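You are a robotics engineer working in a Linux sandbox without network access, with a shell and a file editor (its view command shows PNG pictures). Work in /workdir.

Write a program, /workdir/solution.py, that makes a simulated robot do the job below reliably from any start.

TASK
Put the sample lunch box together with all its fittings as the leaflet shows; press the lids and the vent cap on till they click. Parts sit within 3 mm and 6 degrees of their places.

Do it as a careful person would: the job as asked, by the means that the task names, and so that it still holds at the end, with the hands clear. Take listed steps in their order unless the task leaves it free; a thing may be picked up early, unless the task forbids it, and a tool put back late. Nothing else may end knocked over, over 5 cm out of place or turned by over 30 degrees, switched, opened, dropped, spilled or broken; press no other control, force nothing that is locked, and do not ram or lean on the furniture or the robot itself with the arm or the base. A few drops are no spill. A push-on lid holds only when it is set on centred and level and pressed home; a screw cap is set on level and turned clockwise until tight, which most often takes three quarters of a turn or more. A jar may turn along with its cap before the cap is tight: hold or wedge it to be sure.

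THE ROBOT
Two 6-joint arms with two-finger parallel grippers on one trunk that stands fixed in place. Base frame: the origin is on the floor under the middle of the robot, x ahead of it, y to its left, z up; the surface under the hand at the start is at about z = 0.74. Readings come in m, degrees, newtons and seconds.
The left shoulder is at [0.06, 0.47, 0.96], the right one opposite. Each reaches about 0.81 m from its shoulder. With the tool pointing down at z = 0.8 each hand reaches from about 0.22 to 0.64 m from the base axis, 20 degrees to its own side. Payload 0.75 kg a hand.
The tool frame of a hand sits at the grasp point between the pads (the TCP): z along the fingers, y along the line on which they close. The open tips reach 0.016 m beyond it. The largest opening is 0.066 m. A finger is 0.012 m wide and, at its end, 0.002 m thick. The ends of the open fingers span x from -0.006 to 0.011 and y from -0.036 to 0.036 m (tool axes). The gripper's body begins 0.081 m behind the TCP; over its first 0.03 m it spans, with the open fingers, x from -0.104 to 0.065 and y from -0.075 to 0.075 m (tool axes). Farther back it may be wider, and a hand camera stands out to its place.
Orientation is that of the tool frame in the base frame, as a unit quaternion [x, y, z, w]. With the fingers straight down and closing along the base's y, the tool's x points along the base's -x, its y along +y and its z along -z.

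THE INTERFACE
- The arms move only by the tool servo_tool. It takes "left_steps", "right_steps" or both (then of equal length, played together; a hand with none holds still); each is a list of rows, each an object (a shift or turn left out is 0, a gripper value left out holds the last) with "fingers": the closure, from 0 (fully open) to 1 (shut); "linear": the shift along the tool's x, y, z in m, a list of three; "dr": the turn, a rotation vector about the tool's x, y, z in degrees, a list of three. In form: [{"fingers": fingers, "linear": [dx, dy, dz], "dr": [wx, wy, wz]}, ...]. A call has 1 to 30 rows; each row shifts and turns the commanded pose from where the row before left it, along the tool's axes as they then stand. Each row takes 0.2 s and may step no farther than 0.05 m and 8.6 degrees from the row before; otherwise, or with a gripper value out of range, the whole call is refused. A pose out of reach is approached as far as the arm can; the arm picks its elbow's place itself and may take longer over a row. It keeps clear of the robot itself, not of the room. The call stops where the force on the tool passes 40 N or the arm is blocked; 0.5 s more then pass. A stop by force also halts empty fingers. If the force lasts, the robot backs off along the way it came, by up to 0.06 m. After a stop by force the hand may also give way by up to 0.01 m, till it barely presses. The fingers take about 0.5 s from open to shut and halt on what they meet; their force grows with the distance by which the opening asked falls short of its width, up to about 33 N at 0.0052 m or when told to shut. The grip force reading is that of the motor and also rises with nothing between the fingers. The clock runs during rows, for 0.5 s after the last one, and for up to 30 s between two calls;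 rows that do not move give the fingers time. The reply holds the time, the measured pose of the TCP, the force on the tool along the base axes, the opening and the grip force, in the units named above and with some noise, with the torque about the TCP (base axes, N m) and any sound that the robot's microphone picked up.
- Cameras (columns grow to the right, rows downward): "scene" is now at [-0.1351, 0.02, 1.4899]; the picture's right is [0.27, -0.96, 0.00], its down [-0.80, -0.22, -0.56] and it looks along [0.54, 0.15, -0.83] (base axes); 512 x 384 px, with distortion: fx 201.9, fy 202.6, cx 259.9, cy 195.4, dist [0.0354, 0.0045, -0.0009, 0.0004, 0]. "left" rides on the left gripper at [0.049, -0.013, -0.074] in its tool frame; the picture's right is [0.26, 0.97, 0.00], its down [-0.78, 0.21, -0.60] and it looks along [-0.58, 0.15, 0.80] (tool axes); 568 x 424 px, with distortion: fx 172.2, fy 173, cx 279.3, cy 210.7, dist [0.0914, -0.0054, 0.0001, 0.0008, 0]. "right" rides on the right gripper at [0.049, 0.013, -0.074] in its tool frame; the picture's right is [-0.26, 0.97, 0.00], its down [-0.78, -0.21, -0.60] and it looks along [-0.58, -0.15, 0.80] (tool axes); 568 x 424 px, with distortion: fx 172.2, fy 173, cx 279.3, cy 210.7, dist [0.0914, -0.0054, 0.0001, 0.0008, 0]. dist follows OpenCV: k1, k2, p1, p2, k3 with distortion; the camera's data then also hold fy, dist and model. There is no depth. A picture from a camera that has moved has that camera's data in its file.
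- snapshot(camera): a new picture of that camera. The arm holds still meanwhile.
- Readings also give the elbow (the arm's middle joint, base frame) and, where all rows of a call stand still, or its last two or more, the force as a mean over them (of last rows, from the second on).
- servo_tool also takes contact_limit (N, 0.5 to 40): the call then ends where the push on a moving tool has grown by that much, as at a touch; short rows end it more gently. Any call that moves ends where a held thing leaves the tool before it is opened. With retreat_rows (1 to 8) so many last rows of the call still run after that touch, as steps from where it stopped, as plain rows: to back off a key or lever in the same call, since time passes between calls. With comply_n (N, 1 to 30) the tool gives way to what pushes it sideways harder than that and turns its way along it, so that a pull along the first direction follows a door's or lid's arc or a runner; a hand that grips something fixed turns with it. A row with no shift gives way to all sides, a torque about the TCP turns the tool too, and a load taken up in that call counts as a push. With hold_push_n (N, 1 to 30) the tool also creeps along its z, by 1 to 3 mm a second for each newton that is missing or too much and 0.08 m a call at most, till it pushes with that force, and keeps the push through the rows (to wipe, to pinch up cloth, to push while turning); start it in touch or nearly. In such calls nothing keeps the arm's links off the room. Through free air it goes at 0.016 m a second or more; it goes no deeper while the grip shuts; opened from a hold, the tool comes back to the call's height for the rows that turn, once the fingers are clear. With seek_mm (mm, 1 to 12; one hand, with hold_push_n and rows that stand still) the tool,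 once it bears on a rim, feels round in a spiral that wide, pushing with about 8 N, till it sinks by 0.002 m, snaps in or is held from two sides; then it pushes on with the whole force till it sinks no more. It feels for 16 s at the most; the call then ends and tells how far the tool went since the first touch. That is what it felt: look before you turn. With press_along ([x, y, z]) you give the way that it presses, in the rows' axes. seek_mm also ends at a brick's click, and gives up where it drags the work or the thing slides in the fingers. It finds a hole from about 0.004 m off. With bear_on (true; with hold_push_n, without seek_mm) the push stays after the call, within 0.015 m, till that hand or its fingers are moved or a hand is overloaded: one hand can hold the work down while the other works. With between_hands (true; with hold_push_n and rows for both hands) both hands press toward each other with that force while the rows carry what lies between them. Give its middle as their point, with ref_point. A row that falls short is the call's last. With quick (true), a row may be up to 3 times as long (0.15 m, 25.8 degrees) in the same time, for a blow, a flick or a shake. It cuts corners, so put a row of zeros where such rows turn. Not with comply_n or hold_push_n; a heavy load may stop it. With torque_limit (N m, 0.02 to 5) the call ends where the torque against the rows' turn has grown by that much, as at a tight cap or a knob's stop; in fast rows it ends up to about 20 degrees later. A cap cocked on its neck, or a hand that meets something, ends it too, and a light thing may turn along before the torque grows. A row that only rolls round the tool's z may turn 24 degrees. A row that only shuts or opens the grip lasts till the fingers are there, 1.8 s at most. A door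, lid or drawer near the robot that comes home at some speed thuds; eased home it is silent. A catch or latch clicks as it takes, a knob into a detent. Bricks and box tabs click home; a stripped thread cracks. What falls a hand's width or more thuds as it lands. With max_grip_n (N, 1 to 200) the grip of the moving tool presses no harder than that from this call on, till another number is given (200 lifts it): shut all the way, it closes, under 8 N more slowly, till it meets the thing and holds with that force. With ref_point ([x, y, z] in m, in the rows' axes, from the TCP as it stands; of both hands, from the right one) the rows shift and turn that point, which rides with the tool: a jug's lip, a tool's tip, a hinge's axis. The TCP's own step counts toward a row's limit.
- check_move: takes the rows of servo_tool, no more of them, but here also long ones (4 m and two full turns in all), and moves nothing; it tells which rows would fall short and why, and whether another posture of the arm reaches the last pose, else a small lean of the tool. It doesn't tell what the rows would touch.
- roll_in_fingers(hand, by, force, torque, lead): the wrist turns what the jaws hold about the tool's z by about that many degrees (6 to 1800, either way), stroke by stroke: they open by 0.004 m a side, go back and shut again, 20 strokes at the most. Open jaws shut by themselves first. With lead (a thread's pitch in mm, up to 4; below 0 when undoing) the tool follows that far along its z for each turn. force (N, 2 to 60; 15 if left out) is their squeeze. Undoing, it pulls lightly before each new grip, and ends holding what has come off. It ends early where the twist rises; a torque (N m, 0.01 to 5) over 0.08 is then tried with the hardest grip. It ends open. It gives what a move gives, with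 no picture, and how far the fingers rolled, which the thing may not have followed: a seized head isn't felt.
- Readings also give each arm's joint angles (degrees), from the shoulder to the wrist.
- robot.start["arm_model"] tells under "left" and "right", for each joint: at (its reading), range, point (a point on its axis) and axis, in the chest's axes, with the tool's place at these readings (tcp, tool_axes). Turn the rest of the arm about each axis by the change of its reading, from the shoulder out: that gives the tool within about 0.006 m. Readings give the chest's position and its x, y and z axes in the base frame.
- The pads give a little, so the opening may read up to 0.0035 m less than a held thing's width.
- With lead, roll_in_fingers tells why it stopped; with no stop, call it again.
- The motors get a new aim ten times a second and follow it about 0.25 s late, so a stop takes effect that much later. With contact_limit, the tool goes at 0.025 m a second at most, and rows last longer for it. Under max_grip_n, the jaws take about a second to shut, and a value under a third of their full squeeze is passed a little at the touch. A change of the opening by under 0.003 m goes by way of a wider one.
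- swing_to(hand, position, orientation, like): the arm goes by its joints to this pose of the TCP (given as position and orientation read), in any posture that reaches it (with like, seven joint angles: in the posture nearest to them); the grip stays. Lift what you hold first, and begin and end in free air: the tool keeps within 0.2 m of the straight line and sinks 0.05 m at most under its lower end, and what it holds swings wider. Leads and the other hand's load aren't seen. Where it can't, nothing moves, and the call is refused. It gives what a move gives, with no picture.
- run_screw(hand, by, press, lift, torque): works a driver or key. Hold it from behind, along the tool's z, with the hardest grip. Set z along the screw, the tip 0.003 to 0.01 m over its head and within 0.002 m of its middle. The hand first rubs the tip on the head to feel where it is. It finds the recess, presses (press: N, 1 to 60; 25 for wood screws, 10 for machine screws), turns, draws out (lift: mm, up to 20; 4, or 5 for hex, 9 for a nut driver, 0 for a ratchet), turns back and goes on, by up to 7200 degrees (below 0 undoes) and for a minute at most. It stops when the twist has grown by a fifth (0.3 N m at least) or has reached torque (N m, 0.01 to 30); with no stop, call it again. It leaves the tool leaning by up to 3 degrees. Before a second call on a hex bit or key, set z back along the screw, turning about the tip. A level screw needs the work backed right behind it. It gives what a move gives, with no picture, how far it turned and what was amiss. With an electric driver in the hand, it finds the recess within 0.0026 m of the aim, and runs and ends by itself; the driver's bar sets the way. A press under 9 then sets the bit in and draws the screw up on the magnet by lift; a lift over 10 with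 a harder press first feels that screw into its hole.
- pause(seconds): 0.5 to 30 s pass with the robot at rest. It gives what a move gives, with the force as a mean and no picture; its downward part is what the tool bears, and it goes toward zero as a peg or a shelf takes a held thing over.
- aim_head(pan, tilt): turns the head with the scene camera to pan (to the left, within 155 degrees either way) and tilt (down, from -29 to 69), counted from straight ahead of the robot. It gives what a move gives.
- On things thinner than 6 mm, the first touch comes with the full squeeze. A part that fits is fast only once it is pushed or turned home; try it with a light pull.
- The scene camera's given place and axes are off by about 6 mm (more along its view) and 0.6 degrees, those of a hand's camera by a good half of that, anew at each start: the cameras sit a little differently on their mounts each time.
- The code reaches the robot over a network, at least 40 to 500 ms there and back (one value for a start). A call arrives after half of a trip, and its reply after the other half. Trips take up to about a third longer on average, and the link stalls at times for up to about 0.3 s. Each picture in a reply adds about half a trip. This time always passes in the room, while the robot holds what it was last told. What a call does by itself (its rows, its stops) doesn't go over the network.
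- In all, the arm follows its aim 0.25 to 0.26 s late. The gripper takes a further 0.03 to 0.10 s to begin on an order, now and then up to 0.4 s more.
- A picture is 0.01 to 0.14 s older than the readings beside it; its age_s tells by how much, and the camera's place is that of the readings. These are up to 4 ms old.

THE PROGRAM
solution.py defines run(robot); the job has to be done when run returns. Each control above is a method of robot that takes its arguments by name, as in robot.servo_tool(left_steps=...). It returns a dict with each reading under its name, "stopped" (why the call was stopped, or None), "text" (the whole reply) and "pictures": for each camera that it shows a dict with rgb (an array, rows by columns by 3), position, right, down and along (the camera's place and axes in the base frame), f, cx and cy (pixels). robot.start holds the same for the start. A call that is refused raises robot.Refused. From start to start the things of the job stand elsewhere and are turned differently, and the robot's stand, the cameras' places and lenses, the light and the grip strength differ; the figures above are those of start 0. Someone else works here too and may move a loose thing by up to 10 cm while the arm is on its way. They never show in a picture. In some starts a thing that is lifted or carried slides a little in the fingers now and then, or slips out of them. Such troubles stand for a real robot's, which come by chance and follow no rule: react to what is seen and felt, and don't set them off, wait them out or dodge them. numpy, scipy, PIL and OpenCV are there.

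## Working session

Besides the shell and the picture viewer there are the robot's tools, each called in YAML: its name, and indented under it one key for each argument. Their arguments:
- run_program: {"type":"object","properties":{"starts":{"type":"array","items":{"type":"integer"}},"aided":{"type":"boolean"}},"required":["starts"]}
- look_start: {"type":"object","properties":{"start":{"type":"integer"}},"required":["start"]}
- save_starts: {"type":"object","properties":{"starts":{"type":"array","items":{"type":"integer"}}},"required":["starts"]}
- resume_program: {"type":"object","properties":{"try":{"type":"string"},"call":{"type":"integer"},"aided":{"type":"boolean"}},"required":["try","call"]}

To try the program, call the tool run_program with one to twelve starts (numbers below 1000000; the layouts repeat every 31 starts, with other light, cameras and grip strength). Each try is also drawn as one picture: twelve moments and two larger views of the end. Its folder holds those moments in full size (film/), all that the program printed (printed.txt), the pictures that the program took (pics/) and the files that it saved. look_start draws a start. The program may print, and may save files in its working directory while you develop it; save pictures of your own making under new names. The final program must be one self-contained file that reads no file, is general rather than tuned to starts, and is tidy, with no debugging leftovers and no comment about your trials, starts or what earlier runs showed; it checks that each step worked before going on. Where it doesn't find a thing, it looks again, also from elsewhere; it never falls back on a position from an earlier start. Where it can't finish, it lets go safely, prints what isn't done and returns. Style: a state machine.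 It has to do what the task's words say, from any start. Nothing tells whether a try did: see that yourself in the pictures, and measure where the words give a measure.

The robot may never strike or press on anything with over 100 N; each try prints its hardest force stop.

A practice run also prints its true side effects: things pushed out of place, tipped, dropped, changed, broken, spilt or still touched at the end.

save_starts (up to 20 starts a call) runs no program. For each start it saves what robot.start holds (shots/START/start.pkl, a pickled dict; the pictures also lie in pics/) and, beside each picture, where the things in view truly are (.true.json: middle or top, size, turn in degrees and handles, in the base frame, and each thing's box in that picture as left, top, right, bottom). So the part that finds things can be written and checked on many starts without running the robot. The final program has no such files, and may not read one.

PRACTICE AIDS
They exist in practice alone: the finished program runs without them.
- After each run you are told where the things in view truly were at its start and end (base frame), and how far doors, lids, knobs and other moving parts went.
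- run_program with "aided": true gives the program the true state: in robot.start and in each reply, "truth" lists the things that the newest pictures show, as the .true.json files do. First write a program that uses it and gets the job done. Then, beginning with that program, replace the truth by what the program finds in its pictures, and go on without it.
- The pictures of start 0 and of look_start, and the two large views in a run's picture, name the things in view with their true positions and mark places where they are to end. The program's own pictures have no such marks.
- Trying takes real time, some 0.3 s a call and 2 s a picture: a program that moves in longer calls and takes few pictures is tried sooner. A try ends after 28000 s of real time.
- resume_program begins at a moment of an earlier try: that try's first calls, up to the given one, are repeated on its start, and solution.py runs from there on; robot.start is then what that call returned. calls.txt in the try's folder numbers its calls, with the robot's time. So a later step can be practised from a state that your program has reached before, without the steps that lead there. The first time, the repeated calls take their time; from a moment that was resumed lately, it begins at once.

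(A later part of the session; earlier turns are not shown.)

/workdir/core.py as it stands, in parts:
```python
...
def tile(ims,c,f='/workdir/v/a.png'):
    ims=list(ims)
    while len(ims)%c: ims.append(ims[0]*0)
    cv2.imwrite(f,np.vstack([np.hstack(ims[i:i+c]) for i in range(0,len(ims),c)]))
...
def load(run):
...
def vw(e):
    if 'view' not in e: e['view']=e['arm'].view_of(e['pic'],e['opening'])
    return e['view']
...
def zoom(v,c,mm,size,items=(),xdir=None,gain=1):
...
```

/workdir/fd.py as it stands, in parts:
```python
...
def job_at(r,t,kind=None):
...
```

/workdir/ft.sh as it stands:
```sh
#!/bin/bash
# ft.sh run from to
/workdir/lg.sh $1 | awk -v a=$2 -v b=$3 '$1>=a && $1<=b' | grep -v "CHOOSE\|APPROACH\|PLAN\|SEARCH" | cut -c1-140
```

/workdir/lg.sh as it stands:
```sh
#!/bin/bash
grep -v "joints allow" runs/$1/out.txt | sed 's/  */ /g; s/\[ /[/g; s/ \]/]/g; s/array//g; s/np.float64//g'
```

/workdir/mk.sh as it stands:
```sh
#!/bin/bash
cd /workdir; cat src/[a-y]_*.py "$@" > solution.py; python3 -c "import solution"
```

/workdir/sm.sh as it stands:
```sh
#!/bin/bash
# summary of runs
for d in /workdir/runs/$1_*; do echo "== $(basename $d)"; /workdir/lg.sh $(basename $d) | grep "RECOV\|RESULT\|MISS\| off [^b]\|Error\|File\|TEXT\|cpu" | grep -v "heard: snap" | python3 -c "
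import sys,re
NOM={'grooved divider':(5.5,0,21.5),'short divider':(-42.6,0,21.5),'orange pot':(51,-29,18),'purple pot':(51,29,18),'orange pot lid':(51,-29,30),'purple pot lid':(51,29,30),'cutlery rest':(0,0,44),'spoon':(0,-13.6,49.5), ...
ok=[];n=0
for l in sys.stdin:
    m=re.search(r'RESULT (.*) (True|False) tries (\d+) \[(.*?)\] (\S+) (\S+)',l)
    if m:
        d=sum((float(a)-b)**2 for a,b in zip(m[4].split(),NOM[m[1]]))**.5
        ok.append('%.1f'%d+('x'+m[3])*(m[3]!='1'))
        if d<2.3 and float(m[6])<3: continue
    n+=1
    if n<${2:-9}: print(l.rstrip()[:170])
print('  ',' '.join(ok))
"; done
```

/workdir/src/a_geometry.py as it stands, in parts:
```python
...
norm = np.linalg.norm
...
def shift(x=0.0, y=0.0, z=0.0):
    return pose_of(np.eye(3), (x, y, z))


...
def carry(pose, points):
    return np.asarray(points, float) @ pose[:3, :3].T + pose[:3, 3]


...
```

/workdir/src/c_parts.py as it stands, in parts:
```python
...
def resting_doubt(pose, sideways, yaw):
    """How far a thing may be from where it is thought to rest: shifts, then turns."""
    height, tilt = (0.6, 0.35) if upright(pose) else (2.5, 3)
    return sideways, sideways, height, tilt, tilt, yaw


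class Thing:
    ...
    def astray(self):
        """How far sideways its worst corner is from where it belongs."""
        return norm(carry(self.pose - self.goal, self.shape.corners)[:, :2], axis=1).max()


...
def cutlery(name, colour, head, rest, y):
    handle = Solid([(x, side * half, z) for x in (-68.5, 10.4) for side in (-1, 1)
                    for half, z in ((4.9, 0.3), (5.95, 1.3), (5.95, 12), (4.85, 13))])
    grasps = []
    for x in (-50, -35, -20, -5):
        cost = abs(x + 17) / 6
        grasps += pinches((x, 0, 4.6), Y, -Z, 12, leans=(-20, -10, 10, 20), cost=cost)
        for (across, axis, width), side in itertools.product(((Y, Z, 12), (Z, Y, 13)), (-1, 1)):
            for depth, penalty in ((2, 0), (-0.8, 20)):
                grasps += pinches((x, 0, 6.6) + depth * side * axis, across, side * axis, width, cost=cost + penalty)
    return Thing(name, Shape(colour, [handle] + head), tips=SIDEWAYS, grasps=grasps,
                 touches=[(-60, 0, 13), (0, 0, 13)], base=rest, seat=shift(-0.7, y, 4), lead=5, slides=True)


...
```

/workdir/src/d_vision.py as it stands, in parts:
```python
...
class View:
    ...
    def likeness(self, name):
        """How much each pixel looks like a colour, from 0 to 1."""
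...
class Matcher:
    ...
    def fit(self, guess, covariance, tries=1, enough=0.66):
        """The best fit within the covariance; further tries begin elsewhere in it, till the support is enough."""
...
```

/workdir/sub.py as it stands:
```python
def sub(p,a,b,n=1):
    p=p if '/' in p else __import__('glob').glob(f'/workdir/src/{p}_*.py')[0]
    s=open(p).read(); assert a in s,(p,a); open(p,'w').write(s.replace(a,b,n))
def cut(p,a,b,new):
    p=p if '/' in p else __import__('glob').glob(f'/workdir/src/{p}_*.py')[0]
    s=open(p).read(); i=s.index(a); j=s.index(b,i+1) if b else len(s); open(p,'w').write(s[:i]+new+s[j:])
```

View /workdir/runs/033_start128/film.png

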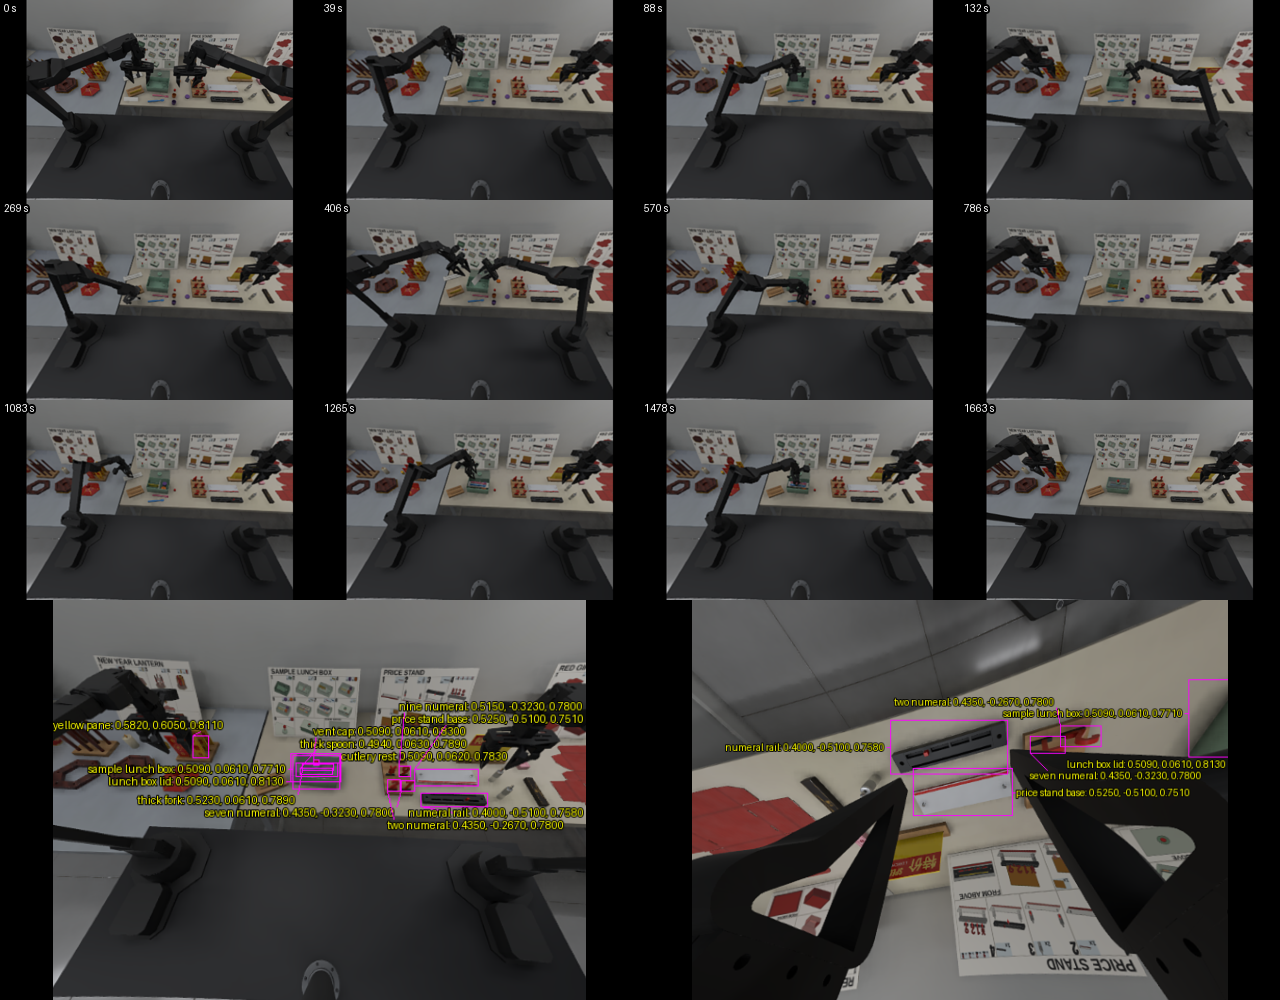

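```bash
cd /workdir && cat > e.py <<'E'
from sub import *
sub('c','seat=shift(-0.7, y, 4)','seat=shift(-0.25, y, 4)')
sub('c','''        """How far sideways its worst corner is from where it belongs."""
        return norm(carry(self.pose - self.goal, self.shape.corners)[:, :2], axis=1).max()
''','''        """How far sideways it is from where it belongs: its worst corner, or its middle, which counts for more."""
        offsets = norm(carry(self.pose - self.goal, [self.shape.middle, *self.shape.corners])[:, :2], axis=1)
        return max(1.4 * offsets[0], offsets.max())
''')
E
python3 e.py; ./mk.sh exp/common.py exp/log.py
```

```text
(no output)
```

run_program:
  starts: [128,136,137,138,139,140,141,142,143,144,145,146]
  aided: true

```text
start 128: the program ran to its end; ended at 1487 s after 719 calls; force stops 0; side effects: none; picture: runs/034_start128/film.png
truly, at the start (base frame, m): sample lunch box middle [0.521, 0.064, 0.771], turned -95.0 degrees; grooved divider middle [0.368, 0.283, 0.748], turned -89.0 degrees; short divider middle [0.434, 0.252, 0.762], turned -61.0 degrees; orange sauce pot middle [0.418, -0.079, 0.754], turned -70.0 degrees; purple sauce pot middle [0.348, -0.076, 0.754], turned -2.0 degrees; cutlery rest middle [0.637, 0.321, 0.744], turned -64.0 degrees; thick spoon middle [0.363, 0.071, 0.746], turned -81.0 degrees; thick fork middle [0.417, 0.038, 0.746], turned -93.0 degrees; orange pot lid middle [0.598, -0.124, 0.746], turned -133.0 degrees; purple pot lid middle [0.419, -0.193, 0.746], turned 80.0 degrees; lunch box lid middle [0.67, 0.06, 0.757], turned -90.0 degrees; vent cap middle [0.485, -0.086, 0.748], turned 18.0 degrees; two numeral middle [0.435, -0.267, 0.78], turned -90.0 degrees; seven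 numeral middle [0.435, -0.323, 0.78], turned -90.0 degrees; divider holder middle [0.453, 0.263, 0.748], turned -61.0 degrees; yuan sign middle [0.515, -0.267, 0.78], turned -90.0 degrees
truly, at the end (base frame, m): sample lunch box middle [0.533, 0.051, 0.771], turned -93.0 degrees; grooved divider middle [0.532, 0.046, 0.761], turned -3.0 degrees; cutlery rest middle [0.533, 0.052, 0.783], turned -93.0 degrees; thick spoon middle [0.519, 0.053, 0.789], turned -92.0 degrees; thick fork middle [0.547, 0.051, 0.789], turned -93.0 degrees; orange pot lid middle [0.502, 0.001, 0.77], turned -13.0 degrees; purple pot lid middle [0.559, -0.002, 0.77], turned 123.0 degrees; lunch box lid middle [0.533, 0.051, 0.813], turned -92.0 degrees; vent cap middle [0.533, 0.051, 0.83], turned -4.0 degrees; numeral rail middle [0.4, -0.51, 0.758], turned -90.0 degrees; seven numeral middle [0.435, -0.323, 0.78], turned -90.0 degrees; two numeral middle [0.435, -0.267, 0.78], turned -90.0 degrees; price stand base middle [0.525, -0.51, 0.751], turned -90.0 degrees; nine numeral middle [0.515, -0.323, 0.78], turned -90.0 degrees; lantern roof middle [0.455, 0.66, 0.775], turned -90.0 degrees; yellow pane middle [0.582, 0.605, 0.811], turned -90.0 degrees
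The lunch box is put together.

start 136: the program ran to its end; ended at 761 s after 444 calls; force stops 0; side effects: none; picture: runs/034_start136/film.png
truly, at the start (base frame, m): sample lunch box middle [0.469, 0.002, 0.771], turned -93.0 degrees; grooved divider middle [0.555, 0.143, 0.744], turned 5.0 degrees; short divider middle [0.345, 0.214, 0.762], turned -75.0 degrees; orange sauce pot middle [0.541, -0.146, 0.754], turned 89.0 degrees; purple sauce pot middle [0.339, -0.211, 0.754], turned -165.0 degrees; cutlery rest middle [0.537, 0.292, 0.744], turned 58.0 degrees; thick spoon middle [0.306, 0.05, 0.746], turned -97.0 degrees; thick fork middle [0.363, 0.005, 0.746], turned -90.0 degrees; orange pot lid middle [0.63, -0.229, 0.746], turned 109.0 degrees; purple pot lid middle [0.321, -0.116, 0.746], turned -131.0 degrees; lunch box lid middle [0.62, 0.01, 0.757], turned -90.0 degrees; vent cap middle [0.465, -0.161, 0.748], turned -44.0 degrees; divider holder middle [0.367, 0.22, 0.748], turned -75.0 degrees; two numeral middle [0.385, -0.317, 0.78], turned -90.0 degrees; yuan sign middle [0.465, -0.317, 0.78], turned -90.0 degrees; seven numeral middle [0.385, -0.373, 0.78], turned -90.0 degrees
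truly, at the end (base frame, m): sample lunch box middle [0.468, -0.001, 0.771], turned -93.0 degrees; grooved divider middle [0.468, -0.007, 0.761], turned -3.0 degrees; orange sauce pot middle [0.437, -0.05, 0.758], turned 49.0 degrees; cutlery rest middle [0.468, -0.001, 0.783], turned -93.0 degrees; thick spoon middle [0.454, 0.0, 0.789], turned -93.0 degrees; thick fork middle [0.482, -0.002, 0.789], turned -93.0 degrees; orange pot lid middle [0.437, -0.05, 0.77], turned 75.0 degrees; purple pot lid middle [0.495, -0.053, 0.77], turned 36.0 degrees; lunch box lid middle [0.468, -0.001, 0.813], turned -93.0 degrees; vent cap middle [0.468, -0.001, 0.83], turned 69.0 degrees; seven numeral middle [0.385, -0.373, 0.78], turned -90.0 degrees; numeral rail middle [0.35, -0.56, 0.758], turned -90.0 degrees; two numeral middle [0.385, -0.317, 0.78], turned -90.0 degrees; nine numeral middle [0.465, -0.373, 0.78], turned -90.0 degrees; yellow pane middle [0.531, 0.555, 0.811], turned -90.0 degrees; lantern roof middle [0.405, 0.61, 0.775], turned -90.0 degrees
The lunch box is put together.

start 137: the program ran to its end; ended at 1014 s after 540 calls; force stops 0; side effects: none; picture: runs/034_start137/film.png
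truly, at the start (base frame, m): sample lunch box middle [0.48, 0.06, 0.771], turned -90.0 degrees; grooved divider middle [0.335, 0.291, 0.744], turned -92.0 degrees; short divider middle [0.389, 0.27, 0.762], turned -88.0 degrees; orange sauce pot middle [0.369, -0.143, 0.754], turned 136.0 degrees; purple sauce pot middle [0.677, -0.105, 0.754], turned 107.0 degrees; cutlery rest middle [0.619, 0.266, 0.744], turned 138.0 degrees; thick spoon middle [0.332, 0.04, 0.746], turned -90.0 degrees; thick fork middle [0.374, 0.068, 0.746], turned -87.0 degrees; orange pot lid middle [0.46, -0.153, 0.746], turned -52.0 degrees; purple pot lid middle [0.593, -0.094, 0.746], turned -21.0 degrees; lunch box lid middle [0.645, 0.062, 0.757], turned -90.0 degrees; vent cap middle [0.351, -0.068, 0.748], turned -171.0 degrees; divider holder middle [0.411, 0.271, 0.748], turned -88.0 degrees; two numeral middle [0.385, -0.267, 0.78], turned -90.0 degrees; yuan sign middle [0.465, -0.267, 0.78], turned -90.0 degrees; seven numeral middle [0.385, -0.323, 0.78], turned -90.0 degrees
truly, at the end (base frame, m): sample lunch box middle [0.481, 0.062, 0.771], turned -89.0 degrees; grooved divider middle [0.481, 0.057, 0.761], turned 1.0 degrees; orange sauce pot middle [0.453, 0.011, 0.758], turned 87.0 degrees; cutlery rest middle [0.482, 0.063, 0.783], turned 91.0 degrees; thick spoon middle [0.467, 0.062, 0.789], turned -89.0 degrees; thick fork middle [0.495, 0.063, 0.789], turned -90.0 degrees; orange pot lid middle [0.453, 0.011, 0.77], turned -175.0 degrees; purple pot lid middle [0.511, 0.012, 0.77], turned 128.0 degrees; lunch box lid middle [0.481, 0.062, 0.813], turned -90.0 degrees; vent cap middle [0.481, 0.062, 0.83], turned 169.0 degrees; numeral rail middle [0.35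, -0.51, 0.758], turned -90.0 degrees; seven numeral middle [0.385, -0.323, 0.78], turned -90.0 degrees; price stand base middle [0.475, -0.51, 0.751], turned -90.0 degrees; nine numeral middle [0.465, -0.323, 0.78], turned -90.0 degrees; yellow pane middle [0.532, 0.605, 0.811], turned -90.0 degrees; two numeral middle [0.385, -0.267, 0.78], turned -90.0 degrees
The lunch box is put together.

start 138: the program ran to its end; ended at 1328 s after 569 calls; force stops 0; side effects: none; picture: runs/034_start138/film.png
truly, at the start (base frame, m): sample lunch box middle [0.48, 0.01, 0.771], turned -90.0 degrees; grooved divider middle [0.64, 0.242, 0.744], turned -120.0 degrees; short divider middle [0.322, 0.192, 0.762], turned -97.0 degrees; orange sauce pot middle [0.49, -0.212, 0.754], turned 146.0 degrees; purple sauce pot middle [0.318, -0.219, 0.754], turned -18.0 degrees; cutlery rest middle [0.5, 0.281, 0.744], turned -65.0 degrees; thick spoon middle [0.316, 0.028, 0.746], turned -84.0 degrees; thick fork middle [0.374, 0.021, 0.746], turned -79.0 degrees; orange pot lid middle [0.569, -0.175, 0.746], turned -173.0 degrees; purple pot lid middle [0.402, -0.163, 0.746], turned -97.0 degrees; lunch box lid middle [0.62, 0.01, 0.757], turned -90.0 degrees; vent cap middle [0.409, -0.252, 0.748], turned 44.0 degrees; divider holder middle [0.344, 0.19, 0.748], turned -97.0 degrees; two numeral middle [0.385, -0.317, 0.78], turned -90.0 degrees; seven numeral middle [0.385, -0.373, 0.78], turned -90.0 degrees; yuan sign middle [0.465, -0.317, 0.78], turned -90.0 degrees
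truly, at the end (base frame, m): sample lunch box middle [0.484, 0.013, 0.771], turned -88.0 degrees; grooved divider middle [0.484, 0.007, 0.761], turned 2.0 degrees; short divider middle [0.483, 0.056, 0.761], turned 92.0 degrees; cutlery rest middle [0.49, 0.048, 0.796], turned -94.0 degrees; thick spoon middle [0.316, 0.028, 0.746], turned -84.0 degrees; thick fork middle [0.374, 0.021, 0.746], turned -79.0 degrees; orange pot lid middle [0.456, -0.039, 0.77], turned 150.0 degrees; purple pot lid middle [0.514, -0.038, 0.77], turned -36.0 degrees; lunch box lid middle [0.62, 0.01, 0.757], turned -90.0 degrees; vent cap middle [0.409, -0.252, 0.748], turned 44.0 degrees; seven numeral middle [0.385, -0.373, 0.78], turned -90.0 degrees; numeral rail middle [0.35, -0.56, 0.758], turned -90.0 degrees; nine numeral middle [0.465, -0.373, 0.78], turned -90.0 degrees; two numeral middle [0.385, -0.317, 0.78], turned -90.0 degrees; yellow pane middle [0.531, 0.555, 0.811], turned -90.0 degrees; lantern roof middle [0.405, 0.61, 0.775], turned -90.0 degrees
Not fitted: cutlery rest, spoon, fork, box lid, vent cap, as the cutlery rest is not where it was.

start 139: the program ran to its end; ended at 759 s after 462 calls; force stops 0; side effects: none; picture: runs/034_start139/film.png
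truly, at the start (base frame, m): sample lunch box middle [0.41, -0.006, 0.771], turned -88.0 degrees; grooved divider middle [0.401, 0.169, 0.744], turned 83.0 degrees; short divider middle [0.261, 0.187, 0.762], turned -89.0 degrees; orange sauce pot middle [0.296, -0.111, 0.754], turned -62.0 degrees; purple sauce pot middle [0.305, -0.199, 0.754], turned -138.0 degrees; cutlery rest middle [0.545, 0.162, 0.744], turned 2.0 degrees; thick spoon middle [0.445, -0.193, 0.746], turned -10.0 degrees; thick fork middle [0.459, 0.28, 0.746], turned 156.0 degrees; orange pot lid middle [0.292, -0.039, 0.746], turned 159.0 degrees; purple pot lid middle [0.561, -0.197, 0.746], turned -134.0 degrees; lunch box lid middle [0.583, 0.01, 0.757], turned -91.0 degrees; vent cap middle [0.232, -0.216, 0.748], turned 145.0 degrees; nine numeral middle [0.415, -0.373, 0.78], turned -90.0 degrees; one numeral middle [0.495, -0.373, 0.781], turned -90.0 degrees; yuan sign middle [0.415, -0.317, 0.78], turned -90.0 degrees; four numeral middle [0.495, -0.317, 0.78], turned -90.0 degrees
truly, at the end (base frame, m): sample lunch box middle [0.41, -0.014, 0.771], turned -88.0 degrees; grooved divider middle [0.411, -0.019, 0.761], turned 2.0 degrees; orange sauce pot middle [0.383, -0.066, 0.758], turned -42.0 degrees; cutlery rest middle [0.411, -0.014, 0.783], turned -88.0 degrees; thick spoon middle [0.398, -0.016, 0.789], turned -88.0 degrees; thick fork middle [0.425, -0.013, 0.789], turned -88.0 degrees; orange pot lid middle [0.383, -0.066, 0.77], turned 163.0 degrees; purple pot lid middle [0.441, -0.064, 0.77], turned 152.0 degrees; lunch box lid middle [0.41, -0.014, 0.813], turned -88.0 degrees; vent cap middle [0.41, -0.014, 0.83], turned 56.0 degrees; seven numeral middle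 [0.335, -0.373, 0.78], turned -90.0 degrees; yellow pane middle [0.482, 0.555, 0.811], turned -90.0 degrees; nine numeral middle [0.415, -0.373, 0.78], turned -90.0 degrees; two numeral middle [0.335, -0.317, 0.78], turned -90.0 degrees; numeral rail middle [0.3, -0.56, 0.758], turned -90.0 degrees; yellow pane middle [0.523, 0.555, 0.811], turned -90.0 degrees
The lunch box is put together.

start 140: the program ran to its end; ended at 1195 s after 547 calls; force stops 0; side effects: none; picture: runs/034_start140/film.png
truly, at the start (base frame, m): sample lunch box middle [0.474, 0.018, 0.771], turned -95.0 degrees; grooved divider middle [0.518, 0.264, 0.744], turned -14.0 degrees; short divider middle [0.332, 0.223, 0.762], turned -88.0 degrees; orange sauce pot middle [0.367, -0.069, 0.754], turned -94.0 degrees; purple sauce pot middle [0.323, -0.246, 0.754], turned -90.0 degrees; cutlery rest middle [0.532, 0.186, 0.744], turned -2.0 degrees; thick spoon middle [0.299, 0.006, 0.746], turned -89.0 degrees; thick fork middle [0.369, 0.056, 0.746], turned -89.0 degrees; orange pot lid middle [0.616, -0.185, 0.746], turned 61.0 degrees; purple pot lid middle [0.438, -0.157, 0.746], turned -76.0 degrees; lunch box lid middle [0.64, 0.014, 0.757], turned 83.0 degrees; vent cap middle [0.35, -0.152, 0.748], turned -129.0 degrees; two numeral middle [0.385, -0.317, 0.78], turned -90.0 degrees; yuan sign middle [0.465, -0.317, 0.78], turned -90.0 degrees; seven numeral middle [0.385, -0.373, 0.78], turned -90.0 degrees; divider holder middle [0.354, 0.223, 0.748], turned -88.0 degrees
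truly, at the end (base frame, m): sample lunch box middle [0.474, 0.021, 0.771], turned -93.0 degrees; grooved divider middle [0.474, 0.015, 0.761], turned -3.0 degrees; cutlery rest middle [0.475, 0.022, 0.783], turned -93.0 degrees; thick spoon middle [0.461, 0.022, 0.789], turned -93.0 degrees; thick fork middle [0.488, 0.021, 0.789], turned -93.0 degrees; orange pot lid middle [0.443, -0.028, 0.77], turned 28.0 degrees; purple pot lid middle [0.501, -0.031, 0.77], turned 151.0 degrees; lunch box lid middle [0.474, 0.021, 0.813], turned 87.0 degrees; vent cap middle [0.474, 0.021, 0.83], turned 170.0 degrees; seven numeral middle [0.385, -0.373, 0.78], turned -90.0 degrees; numeral rail middle [0.35, -0.56, 0.758], turned -90.0 degrees; nine numeral middle [0.465, -0.373, 0.78], turned -90.0 degrees; two numeral middle [0.385, -0.317, 0.78], turned -90.0 degrees; yellow pane middle [0.532, 0.555, 0.811], turned -90.0 degrees; lantern roof middle [0.405, 0.61, 0.775], turned -90.0 degrees; yuan sign middle [0.465, -0.317, 0.78], turned -90.0 degrees
The lunch box is put together.

start 141: the program ran to its end; ended at 951 s after 499 calls; force stops 0; side effects: none; picture: runs/034_start141/film.png
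truly, at the start (base frame, m): sample lunch box middle [0.413, 0.103, 0.771], turned -88.0 degrees; grooved divider middle [0.226, 0.086, 0.744], turned -96.0 degrees; short divider middle [0.374, 0.292, 0.762], turned -90.0 degrees; orange sauce pot middle [0.301, 0.048, 0.754], turned -4.0 degrees; purple sauce pot middle [0.304, -0.073, 0.754], turned -57.0 degrees; cutlery rest middle [0.53, 0.323, 0.744], turned -95.0 degrees; thick spoon middle [0.294, 0.158, 0.746], turned -107.0 degrees; thick fork middle [0.559, -0.123, 0.746], turned -5.0 degrees; orange pot lid middle [0.597, -0.062, 0.746], turned 40.0 degrees; purple pot lid middle [0.384, -0.082, 0.746], turned -160.0 degrees; lunch box lid middle [0.57, 0.116, 0.757], turned -89.0 degrees; vent cap middle [0.504, -0.037, 0.748], turned -24.0 degrees; divider holder middle [0.396, 0.292, 0.748], turned -90.0 degrees; two numeral middle [0.335, -0.217, 0.78], turned -90.0 degrees; yuan sign middle [0.415, -0.217, 0.78], turned -90.0 degrees; seven numeral middle [0.335, -0.273, 0.78], turned -90.0 degrees
truly, at the end (base frame, m): sample lunch box middle [0.417, 0.104, 0.771], turned -89.0 degrees; grooved divider middle [0.417, 0.098, 0.761], turned 1.0 degrees; orange sauce pot middle [0.389, 0.052, 0.758], turned 25.0 degrees; cutlery rest middle [0.416, 0.104, 0.783], turned 91.0 degrees; thick spoon middle [0.402, 0.104, 0.789], turned -88.0 degrees; thick fork middle [0.431, 0.104, 0.789], turned -88.0 degrees; orange pot lid middle [0.389, 0.052, 0.77], turned 41.0 degrees; purple pot lid middle [0.447, 0.054, 0.77], turned -138.0 degrees; lunch box lid middle [0.417, 0.104, 0.813], turned -89.0 degrees; vent cap middle [0.417, 0.104, 0.83], turned 49.0 degrees; numeral rail middle [0.3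, -0.46, 0.758], turned -90.0 degrees; price stand base middle [0.425, -0.46, 0.751], turned -90.0 degrees; seven numeral middle [0.335, -0.273, 0.78], turned -90.0 degrees; yellow pane middle [0.482, 0.655, 0.811], turned -90.0 degrees; nine numeral middle [0.415, -0.273, 0.78], turned -90.0 degrees; divider holder middle [0.396, 0.293, 0.748], turned -90.0 degrees
The lunch box is put together.

start 142: the program ran to its end; ended at 1060 s after 579 calls; force stops 0; side effects: none; picture: runs/034_start142/film.png
truly, at the start (base frame, m): sample lunch box middle [0.53, 0.16, 0.771], turned -90.0 degrees; grooved divider middle [0.563, 0.454, 0.744], turned 35.0 degrees; short divider middle [0.361, 0.365, 0.762], turned -85.0 degrees; orange sauce pot middle [0.54, -0.074, 0.754], turned 45.0 degrees; purple sauce pot middle [0.452, -0.085, 0.754], turned -133.0 degrees; cutlery rest middle [0.569, 0.357, 0.744], turned -180.0 degrees; thick spoon middle [0.356, 0.175, 0.746], turned -98.0 degrees; thick fork middle [0.43, 0.176, 0.746], turned -90.0 degrees; orange pot lid middle [0.492, 0.017, 0.746], turned 64.0 degrees; purple pot lid middle [0.618, -0.06, 0.746], turned -66.0 degrees; lunch box lid middle [0.682, 0.205, 0.757], turned -91.0 degrees; vent cap middle [0.417, 0.025, 0.748], turned -2.0 degrees; divider holder middle [0.383, 0.367, 0.748], turned -85.0 degrees; two numeral middle [0.435, -0.167, 0.78], turned -90.0 degrees; seven numeral middle [0.435, -0.223, 0.78], turned -90.0 degrees; yuan sign middle [0.515, -0.167, 0.78], turned -90.0 degrees
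truly, at the end (base frame, m): sample lunch box middle [0.529, 0.154, 0.771], turned -90.0 degrees; grooved divider middle [0.529, 0.148, 0.761], turned 0.0 degrees; cutlery rest middle [0.529, 0.155, 0.783], turned 90.0 degrees; thick spoon middle [0.516, 0.153, 0.789], turned -90.0 degrees; thick fork middle [0.542, 0.154, 0.789], turned -90.0 degrees; orange pot lid middle [0.5, 0.104, 0.77], turned 123.0 degrees; purple pot lid middle [0.558, 0.103, 0.77], turned -38.0 degrees; lunch box lid middle [0.529, 0.154, 0.813], turned -90.0 degrees; vent cap middle [0.529, 0.154, 0.83], turned -42.0 degrees; numeral rail middle [0.4, -0.41, 0.758], turned -90.0 degrees; divider holder middle [0.381, 0.368, 0.748], turned -85.0 degrees; price stand base middle [0.525, -0.41, 0.751], turned -90.0 degrees; seven numeral middle [0.435, -0.223, 0.78], turned -90.0 degrees; nine numeral middle [0.515, -0.223, 0.78], turned -90.0 degrees; two numeral middle [0.435, -0.167, 0.78], turned -90.0 degrees; yellow pane middle [0.582, 0.705, 0.811], turned -90.0 degrees
The lunch box is put together.

start 143: the program ran to its end; ended at 1274 s after 621 calls; force stops 0; side effects: none; picture: runs/034_start143/film.png
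truly, at the start (base frame, m): sample lunch box middle [0.48, 0.16, 0.771], turned -90.0 degrees; grooved divider middle [0.393, 0.354, 0.762], turned 103.0 degrees; short divider middle [0.353, 0.344, 0.762], turned -77.0 degrees; orange sauce pot middle [0.456, 0.029, 0.754], turned 157.0 degrees; purple sauce pot middle [0.37, -0.042, 0.754], turned -15.0 degrees; cutlery rest middle [0.504, 0.38, 0.744], turned -109.0 degrees; thick spoon middle [0.334, 0.18, 0.746], turned -91.0 degrees; thick fork middle [0.387, 0.181, 0.746], turned -93.0 degrees; orange pot lid middle [0.62, -0.112, 0.746], turned -57.0 degrees; purple pot lid middle [0.544, -0.011, 0.746], turned -174.0 degrees; lunch box lid middle [0.62, 0.16, 0.757], turned -90.0 degrees; vent cap middle [0.32, 0.076, 0.748], turned -137.0 degrees; two numeral middle [0.385, -0.167, 0.78], turned -90.0 degrees; seven numeral middle [0.385, -0.223, 0.78], turned -90.0 degrees; yuan sign middle [0.465, -0.167, 0.78], turned -90.0 degrees; nine numeral middle [0.465, -0.223, 0.78], turned -90.0 degrees
truly, at the end (base frame, m): sample lunch box middle [0.481, 0.155, 0.771], turned -89.0 degrees; grooved divider middle [0.481, 0.15, 0.761], turned 1.0 degrees; cutlery rest middle [0.481, 0.155, 0.783], turned 91.0 degrees; thick spoon middle [0.467, 0.154, 0.789], turned -89.0 degrees; thick fork middle [0.494, 0.154, 0.789], turned -89.0 degrees; orange pot lid middle [0.453, 0.104, 0.77], turned -38.0 degrees; purple pot lid middle [0.51, 0.105, 0.77], turned -163.0 degrees; lunch box lid middle [0.481, 0.155, 0.813], turned -89.0 degrees; vent cap middle [0.481, 0.155, 0.83], turned 132.0 degrees; numeral rail middle [0.35, -0.41, 0.758], turned -90.0 degrees; divider holder middle [0.373, 0.35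, 0.748], turned -77.0 degrees; price stand base middle [0.475, -0.41, 0.751], turned -90.0 degrees; seven numeral middle [0.385, -0.223, 0.78], turned -90.0 degrees; nine numeral middle [0.465, -0.223, 0.78], turned -90.0 degrees; yellow pane middle [0.532, 0.705, 0.811], turned -90.0 degrees; two numeral middle [0.385, -0.167, 0.78], turned -90.0 degrees
The lunch box is put together.

start 144: the program ran to its end; ended at 827 s after 454 calls; force stops 0; side effects: none; picture: runs/034_start144/film.png
truly, at the start (base frame, m): sample lunch box middle [0.468, 0.041, 0.771], turned -87.0 degrees; grooved divider middle [0.449, 0.29, 0.744], turned 116.0 degrees; short divider middle [0.313, 0.263, 0.762], turned -87.0 degrees; orange sauce pot middle [0.671, -0.188, 0.754], turned 66.0 degrees; purple sauce pot middle [0.421, -0.19, 0.754], turned 48.0 degrees; cutlery rest middle [0.596, 0.284, 0.744], turned -37.0 degrees; thick spoon middle [0.301, 0.019, 0.746], turned -114.0 degrees; thick fork middle [0.373, 0.06, 0.746], turned -90.0 degrees; orange pot lid middle [0.456, -0.11, 0.746], turned 57.0 degrees; purple pot lid middle [0.31, -0.199, 0.746], turned 23.0 degrees; lunch box lid middle [0.631, 0.082, 0.757], turned -95.0 degrees; vent cap middle [0.621, -0.128, 0.748], turned -31.0 degrees; two numeral middle [0.385, -0.267, 0.78], turned -90.0 degrees; seven numeral middle [0.385, -0.323, 0.78], turned -90.0 degrees; yuan sign middle [0.465, -0.267, 0.78], turned -90.0 degrees; nine numeral middle [0.465, -0.323, 0.78], turned -90.0 degrees
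truly, at the end (base frame, m): sample lunch box middle [0.473, 0.029, 0.771], turned -87.0 degrees; grooved divider middle [0.474, 0.024, 0.761], turned 3.0 degrees; orange sauce pot middle [0.448, -0.023, 0.758], turned 161.0 degrees; cutlery rest middle [0.472, 0.029, 0.783], turned -87.0 degrees; thick spoon middle [0.459, 0.029, 0.789], turned -87.0 degrees; thick fork middle [0.487, 0.029, 0.789], turned -87.0 degrees; orange pot lid middle [0.448, -0.023, 0.77], turned 1.0 degrees; purple pot lid middle [0.504, -0.02, 0.77], turned 160.0 degrees; lunch box lid middle [0.473, 0.029, 0.813], turned -87.0 degrees; vent cap middle [0.473, 0.029, 0.83], turned 2.0 degrees; numeral rail middle [0.35, -0.51, 0.758], turned -90.0 degrees; seven numeral middle [0.385, -0.323, 0.78], turned -90.0 degrees; price stand base middle [0.475, -0.51, 0.751], turned -90.0 degrees; nine numeral middle [0.465, -0.323, 0.78], turned -90.0 degrees; yellow pane middle [0.531, 0.605, 0.811], turned -90.0 degrees; two numeral middle [0.385, -0.267, 0.78], turned -90.0 degrees
The lunch box is put together.

start 145: the program ran to its end; ended at 1208 s after 707 calls; force stops 0; side effects: none; picture: runs/034_start145/film.png
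truly, at the start (base frame, m): sample lunch box middle [0.43, 0.06, 0.771], turned -90.0 degrees; grooved divider middle [0.236, 0.211, 0.744], turned -86.0 degrees; short divider middle [0.316, 0.256, 0.762], turned -83.0 degrees; orange sauce pot middle [0.503, -0.082, 0.754], turned -103.0 degrees; purple sauce pot middle [0.328, -0.075, 0.754], turned 163.0 degrees; cutlery rest middle [0.547, 0.274, 0.744], turned -152.0 degrees; thick spoon middle [0.252, 0.048, 0.746], turned -85.0 degrees; thick fork middle [0.321, 0.087, 0.746], turned -89.0 degrees; orange pot lid middle [0.469, -0.183, 0.746], turned -172.0 degrees; purple pot lid middle [0.612, -0.092, 0.746], turned 103.0 degrees; lunch box lid middle [0.587, 0.083, 0.757], turned -89.0 degrees; vent cap middle [0.596, -0.161, 0.748], turned 126.0 degrees; yuan sign middle [0.415, -0.267, 0.78], turned -90.0 degrees; two numeral middle [0.335, -0.267, 0.78], turned -90.0 degrees; divider holder middle [0.338, 0.258, 0.748], turned -83.0 degrees; nine numeral middle [0.415, -0.323, 0.78], turned -90.0 degrees
truly, at the end (base frame, m): sample lunch box middle [0.428, 0.059, 0.771], turned -86.0 degrees; grooved divider middle [0.428, 0.054, 0.761], turned 4.0 degrees; orange sauce pot middle [0.402, 0.007, 0.758], turned -139.0 degrees; cutlery rest middle [0.428, 0.059, 0.783], turned 93.0 degrees; thick spoon middle [0.414, 0.06, 0.789], turned -87.0 degrees; thick fork middle [0.441, 0.059, 0.789], turned -86.0 degrees; orange pot lid middle [0.402, 0.007, 0.77], turned -168.0 degrees; purple pot lid middle [0.46, 0.01, 0.77], turned 74.0 degrees; lunch box lid middle [0.428, 0.059, 0.813], turned -86.0 degrees; vent cap middle [0.428, 0.059, 0.83], turned 149.0 degrees; numeral rail middle [0.3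, -0.51, 0.758], turned -90.0 degrees; seven numeral middle [0.335, -0.323, 0.78], turned -90.0 degrees; price stand base middle [0.425, -0.51, 0.751], turned -90.0 degrees; nine numeral middle [0.415, -0.323, 0.78], turned -90.0 degrees; yellow pane middle [0.482, 0.605, 0.811], turned -90.0 degrees; two numeral middle [0.335, -0.267, 0.78], turned -90.0 degrees
The lunch box is put together.

start 146: the program ran to its end; ended at 634 s after 394 calls; force stops 0; side effects: none; picture: runs/034_start146/film.png
truly, at the start (base frame, m): sample lunch box middle [0.47, 0.051, 0.771], turned -92.0 degrees; grooved divider middle [0.297, 0.266, 0.757], turned 103.0 degrees; short divider middle [0.338, 0.25, 0.762], turned -90.0 degrees; orange sauce pot middle [0.473, -0.105, 0.754], turned -13.0 degrees; purple sauce pot middle [0.369, -0.182, 0.754], turned 67.0 degrees; cutlery rest middle [0.523, 0.332, 0.744], turned -31.0 degrees; thick spoon middle [0.301, 0.025, 0.746], turned -96.0 degrees; thick fork middle [0.376, 0.07, 0.746], turned -90.0 degrees; orange pot lid middle [0.605, -0.139, 0.746], turned -94.0 degrees; purple pot lid middle [0.302, -0.158, 0.746], turned -5.0 degrees; lunch box lid middle [0.62, 0.06, 0.757], turned -90.0 degrees; vent cap middle [0.308, -0.098, 0.748], turned -65.0 degrees; divider holder middle [0.36, 0.25, 0.748], turned -90.0 degrees; two numeral middle [0.385, -0.267, 0.78], turned -90.0 degrees; seven numeral middle [0.385, -0.323, 0.78], turned -90.0 degrees; yuan sign middle [0.465, -0.267, 0.78], turned -90.0 degrees
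truly, at the end (base frame, m): sample lunch box middle [0.471, 0.05, 0.771], turned -91.0 degrees; grooved divider middle [0.471, 0.044, 0.761], turned -1.0 degrees; orange sauce pot middle [0.442, 0.0, 0.758], turned -11.0 degrees; cutlery rest middle [0.471, 0.05, 0.783], turned 89.0 degrees; thick spoon middle [0.457, 0.051, 0.789], turned -91.0 degrees; thick fork middle [0.485, 0.05, 0.789], turned -90.0 degrees; orange pot lid middle [0.442, 0.0, 0.77], turned -120.0 degrees; purple pot lid middle [0.5, -0.002, 0.77], turned 38.0 degrees; lunch box lid middle [0.471, 0.05, 0.813], turned -91.0 degrees; vent cap middle [0.471, 0.05, 0.83], turned -44.0 degrees; numeral rail middle [0.35, -0.51, 0.758], turned -90.0 degrees; seven numeral middle [0.385, -0.323, 0.78], turned -90.0 degrees; price stand base middle [0.475, -0.51, 0.751], turned -90.0 degrees; nine numeral middle [0.465, -0.323, 0.78], turned -90.0 degrees; yellow pane middle [0.531, 0.605, 0.811], turned -90.0 degrees; two numeral middle [0.385, -0.267, 0.78], turned -90.0 degrees
The lunch box is put together.
```

```bash
cd /workdir && ./sm.sh 034 9 | grep -v cpu | cut -c1-110; ./ft.sh 034_start138 500 1000 | awk '/cutlery rest/{f=1} f' | grep -v "grip \|line dz" | head -50
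```

```text
== 034_start128
388 RECOVER !! the hands can't meet at the grooved divider
944 TEXT stopped in row 7 (left hand): the held thing left the tool; the commanded pose is now the measured on
944 RECOVER !! the left arm was halted
991 TEXT stopped in row 8 (left hand): the held thing left the tool; the commanded pose is now the measured on
991 RECOVER !! the left arm was halted
1325 RECOVER !! the box lid doesn't go into its place
   0.9 0.7 0.5 0.7 0.5 0.4 1.4 1.3 0.6 0.4 1.0
== 034_start136
   1.0 0.8 0.6 1.6 0.7 0.5 1.0 1.5 0.7 0.4 1.0
== 034_start137
   1.2 1.5x7 0.0 1.0 0.0 1.0x3 1.0x2 1.6 1.5 1.2 0.4 1.0
== 034_start138
630 TEXT stopped in row 13 (left hand): the held thing left the tool; the commanded pose is now the measured o
630 RECOVER !! the left arm was halted
747 RECOVER !! the cutlery rest is not where it was
863 RECOVER !! the cutlery rest is not where it was
980 RECOVER !! the cutlery rest is not where it was
1040 RECOVER !! the cutlery rest is not where it was
1083 RECOVER !! the cutlery rest is not where it was
1114 RECOVER !! the cutlery rest is not where it was
   0.7 1.0 0.5 1.5 1.3x5 1.3x2
== 034_start139
605 RESULT fork False tries 1 [3.3 14.9 49.] 1.00 0 [43. 56.]
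   1.1 0.8 1.3 0.5 1.0 1.0 1.0 1.0 3.6 1.5 0.4x4 1.0
== 034_start140
   0.8 0.8 0.5 1.1 1.0 0.5x2 1.4 1.5 1.7 0.7 0.7 2.1 0.8 0.8 0.4 1.0
== 034_start141
617 RECOVER !! the spoon is not where it was
   0.7 0.8 0.5 1.2 1.3 1.3 1.4 1.7 1.5 0.4 1.0
== 034_start142
134 RECOVER !! the box is not where it was
   1.2 0.6 0.0 1.4 2.0 1.0 1.4x2 2.1 0.8 1.2 1.3 0.4 1.0
== 034_start143
81 RECOVER !! the box is not where it was
654 TEXT stopped in row 30 (left hand): the held thing left the tool; the commanded pose is now the measured o
654 RECOVER !! the left arm was halted
792 RECOVER !! the cutlery rest can't be set down as it is held
1019 RESULT fork False tries 1 [2.3 15. 49.] 0.00 0 [43. 56.]
   0.7 1.3 0.5 1.0 0.5 0.5 1.7 1.9 0.8 2.7 0.7 1.4 1.9 1.1 0.4 1.0
== 034_start144
610 RECOVER !! the spoon lies differently
613 RECOVER !! the spoon lies differently
   1.0 0.7 0.5 0.6 1.5 1.0 1.0x5 0.7 0.9 0.4 1.0
== 034_start145
414 RECOVER !! the short divider doesn't go into its place
911 RESULT fork False tries 1 [1.6 11.9 49.] -1.00 0 [43. 56.]
950 RESULT fork False tries 1 [2.7 12.9 49.] 0.00 0 [43. 56.]
962 RECOVER !! the fingers don't get down to the fork
979 RECOVER !! the fingers don't get down to the fork
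1056 RESULT spoon False tries 3 [1.4 -11.1 49.] 0.00 0 [43. 56.]
1197 TEXT heard: pop
   0.7 0.9 1.0 0.2 0.9x4 0.6 1.0 1.5 1.5 2.0 0.9 2.4 2.8 1.0x3 2.9x3 2.3x3 0.4 1.0
== 034_start146
   0.7 1.0 0.5 0.5 1.0 1.0 1.7 0.7 1.6 0.4 1.0
614 fit#72 cutlery rest 0.96 352 d [1.2 0.2 0.4 0.1 0.1 0.] err [-2.5 -1.3 1.4] tilt 0
614 PICK
617 fit#73 cutlery rest 0.91 404 d [0.1 0.3 0.4 0.2 0. 0.] err [-2.3 -1. 1.4] tilt 0
625 fit#74 cutlery rest tight 0.84 355 d [0.2 -0.4 0.1 0.2 0.1 0.2] err [-3.2 -1. 1.2] tilt 0
625 fit#74 cutlery rest loose 0.84 355 d [0.2 -0.5 0.1 0.3 0.2 0.2] err [-3.2 -1. 1.2] tilt 0
625 BRING
630 TEXT stopped in row 13 (left hand): the held thing left the tool; the commanded pose is now the measured one
630 RECOVER !! the left arm was halted
662 find#76 cutlery rest [72. 57. 51. 48.]
710 find#84 cutlery rest [117. 71. 40. 35.] err [-4.3 -1.1 -0.4] up [0.2 -0. 1.] tilt 10
710 INSPECT
747 find#87 cutlery rest [51. 45. 40. 36.]
747 RECOVER !! the cutlery rest is not where it was
772 find#89 cutlery rest [72. 60. 60. 57.]
828 find#97 cutlery rest [117. 70. 47. 44.] err [-4.3 -0.5 -0.1] up [0.2 0. 1.] tilt 10
828 INSPECT
863 find#100 cutlery rest [56. 46. 43. 31.]
863 RECOVER !! the cutlery rest is not where it was
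888 find#102 cutlery rest [73. 61. 60. 53.]
942 find#110 cutlery rest [108. 72. 62. 47.] err [-4.9 -0.8 0.4] up [0.2 0. 1.] tilt 10
942 INSPECT
980 find#113 cutlery rest [64. 59. 57. 39.]
980 RECOVER !! the cutlery rest is not where it was
```

```bash
cd /workdir && ./ft.sh 034_start145 1130 1210 | grep -v "loose" | head -60; grep -l "heard: pop" runs/*/out.txt; grep -h "heard" runs/*/out.txt | sed 's/.*heard/heard/' | sort | uniq -c; cat > e.py <<'E'
from fd import *
r='034_start138'
j,t=job_at(r,711,'inspect'); L=load(r); g=j.part
ims=[]
for i in (75,76,85,86,87):
    v=vw(L[i]); f=j.bench.fit(v,g,resting_doubt(g.pose,2.5,2.5)); print(i,f.support,f.count)
    ims.append(zoom(v,g.middle,260,(330,260),[(g.shape,g.pose)]))
for i in (75,76,85,86,87):
    v=vw(L[i]); v.rgb=np.repeat(v.likeness('white')[...,None],3,2).astype(np.float32); ims.append(zoom(v,g.middle,260,(330,260)))
tile(ims,5)
E
python3 e.py
```

```text
1130 grip 0.00 -> 40.60 33.00
1132 line dz 70 miss [-0.6 -0.2 -1.1] w 40.6
1132 fit#134 box lid tight 0.66 192 d [0.1 -0.2 0.1 -0.7 0.1 0.1] err [0.9 -3.5 0.4] tilt 1
1132 BRING
1136 fit#135 box lid tight 0.58 186 d [0.2 -0.1 -1.3 -0.1 -0.3 0.] err [0.7 -0.9 -0.1] tilt 0
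1139 line dz -51 miss [-1.7 -0.5 -1.] w 40.6
1139 LOWER
1140 line dz -0 miss [-1.3 -0.1 -0.2] w 40.6
1140 fit#136 box lid tight 0.71 175 d [0.2 -0.3 0. -0.6 0.2 0.1] err [1.3 -1.7 1.1] tilt 1
1143 line dz -10 miss [0.7 -0.1 -1.1] w 40.6
1144 line dz -9 miss [1. -0.1 3.7] w 40.6
1144 PRESS
1147 push 15 [-0.4 -0. 0.] 0
1150 push 22 [-0.2 0.1 -0.4] 0
1152 TEXT heard: snap
1153 push 29 [-0.2 0.2 -0.8] 1
1153 RELEASE
1154 grip 51.00 -> 50.30 0.10
1157 line dz 70 miss [1.1 1. 0.3] w 50.3
1157 CHECK
1157 grip 66.00 -> 65.50 0.10
1157 fit#137 box lid 0.89 239 d [0.4 0.8 0.4 0.1 0.2 0.3] err [0.8 -1. -0.3] tilt 0
1157 RESULT box lid True tries 1 [-0. 0. 73.] 0.00 0 [55. 90.]
1157 route DIRECT right 3.18 open 30 at [-0. 0. 11.1] tilt 24.99
1167 fit#138 vent cap 0.82 53 d [0.6 0.9 0.6 -0. 0.1 0.2] err [-0.7 -0.9 0.7] tilt 0
1167 PICK
1169 line dz -52 miss [1.2 -0.6 0.9] w 49.9
1169 fit#139 vent cap 0.63 57 d [0.3 -0.7 0.9 -0. 0. 0.] err [-0.4 -1.6 1.] tilt 0
1170 grip 30.00 -> 30.00 0.00
1172 line dz -21 miss [1.6 1.3 3.4] w 30.0
1173 line dz -3 miss [-1.1 -1.7 -2.2] w 30.0
1175 grip 0.00 -> 18.70 33.00
1177 line dz 70 miss [-1.9 -0.7 -3.6] w 18.7
1177 fit#140 vent cap tight 0.35 28 d [0.6 0.4 0.7 0.1 -0.2 0.] err [0.5 -0.9 0.9] tilt 0
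1177 BRING
1181 fit#141 vent cap tight 0.79 26 d [-0.1 -0. 0. -0. 0. -0.] err [-1.7 0. 0.3] tilt 1
1181 fit#141 box lid 0.89 237 d [-1.4 0.6 0.3 -0.3 -0.1 -0.2] err [-0.6 -0.4 0.1] tilt 0
1184 line dz -50 miss [0.1 -0.5 0.7] w 18.7
1184 LOWER
1185 line dz -2 miss [-0.5 -0. -0.3] w 18.7
1185 fit#142 vent cap tight 0.80 26 d [-0.1 -0. 0. 0. 0. 0.] err [-0.4 -0.4 -0.5] tilt 1
1185 fit#142 box lid 0.85 214 d [0.6 -0.5 0.4 -0.1 -0.1 -0.] err [-0. -0.8 0.4] tilt 0
1187 line dz -7 miss [0.5 1.6 3.3] w 18.7
1189 line dz -16 miss [0.5 0.6 3.6] w 18.7
1189 PRESS
1192 push 15 [-1. -0.5 -1.1] 0
1194 push 22 [-0.2 -0.2 -0.1] 0
1196 TEXT heard: snap
1197 TEXT heard: pop
1197 push 29 [0. -0. -0.1] 1
1197 RELEASE
1199 TEXT heard: snap
1199 grip 27.00 -> 26.90 0.00
1201 line dz 70 miss [-0.7 1.2 2.2] w 26.9
1201 CHECK
1202 grip 66.00 -> 65.90 0.10
1202 fit#143 box lid 0.89 238 d [1.2 0.1 -0.5 -0.2 -0. -0.] err [0.2 0.2 -0.1] tilt 0
1202 fit#143 vent cap 0.87 37 d [-0.3 0. 0. -0. 0. 0.1] err [-0.2 0.4 -0.7] tilt 0
1202 RESULT vent cap True tries 1 [0. 0. 90.] -125.00 0 [82. 98.]
1202 FINISH
runs/034_start145/out.txt
      1 heard: pop
    338 heard: snap
     11 heard: thud
      4 heard: thud, thud
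75 0.7851647372917897 551
76 0.9338006333967817 399
85 0.9449478240126935 427
86 0.8979513059754827 554
87 0.9270076049977325 328
```

View /workdir/v/a.png

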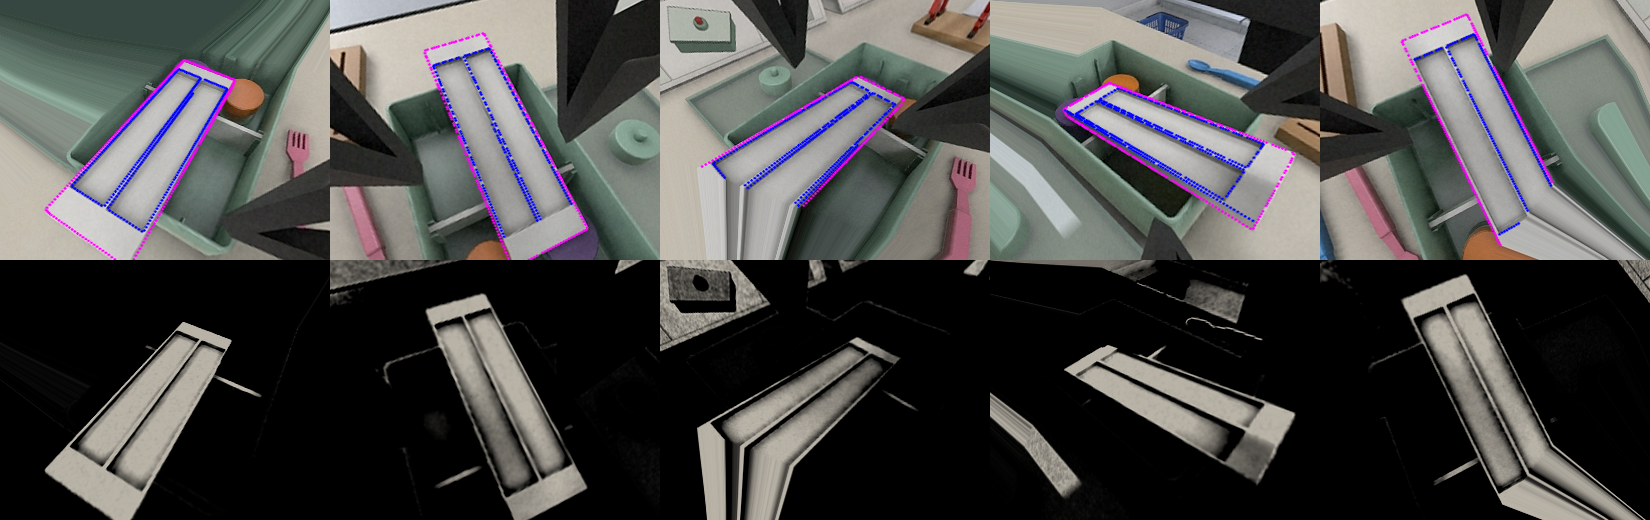

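```bash
cd /workdir && (OMP_NUM_THREADS=1 timeout 560 python3 fd.py 028 029 034 > v/before.txt 2>&1); wc -l v/before.txt; tail -3 v/before.txt | cut -c1-150
```

```text
66 v/before.txt
34142 #43 grooved divider t90 [165 152 151 160] tilt 89 e[ 3.3 0.4 -0.6] 15s
34143 #77 cutlery rest t9 [68 78 46 56] tilt 12 e[-17. 1.1 -17.4] 5s
34145 #24 grooved divider t90 [162 165 146 170] tilt 84 e[ 0.2 0.1 -3.4] 9s
```

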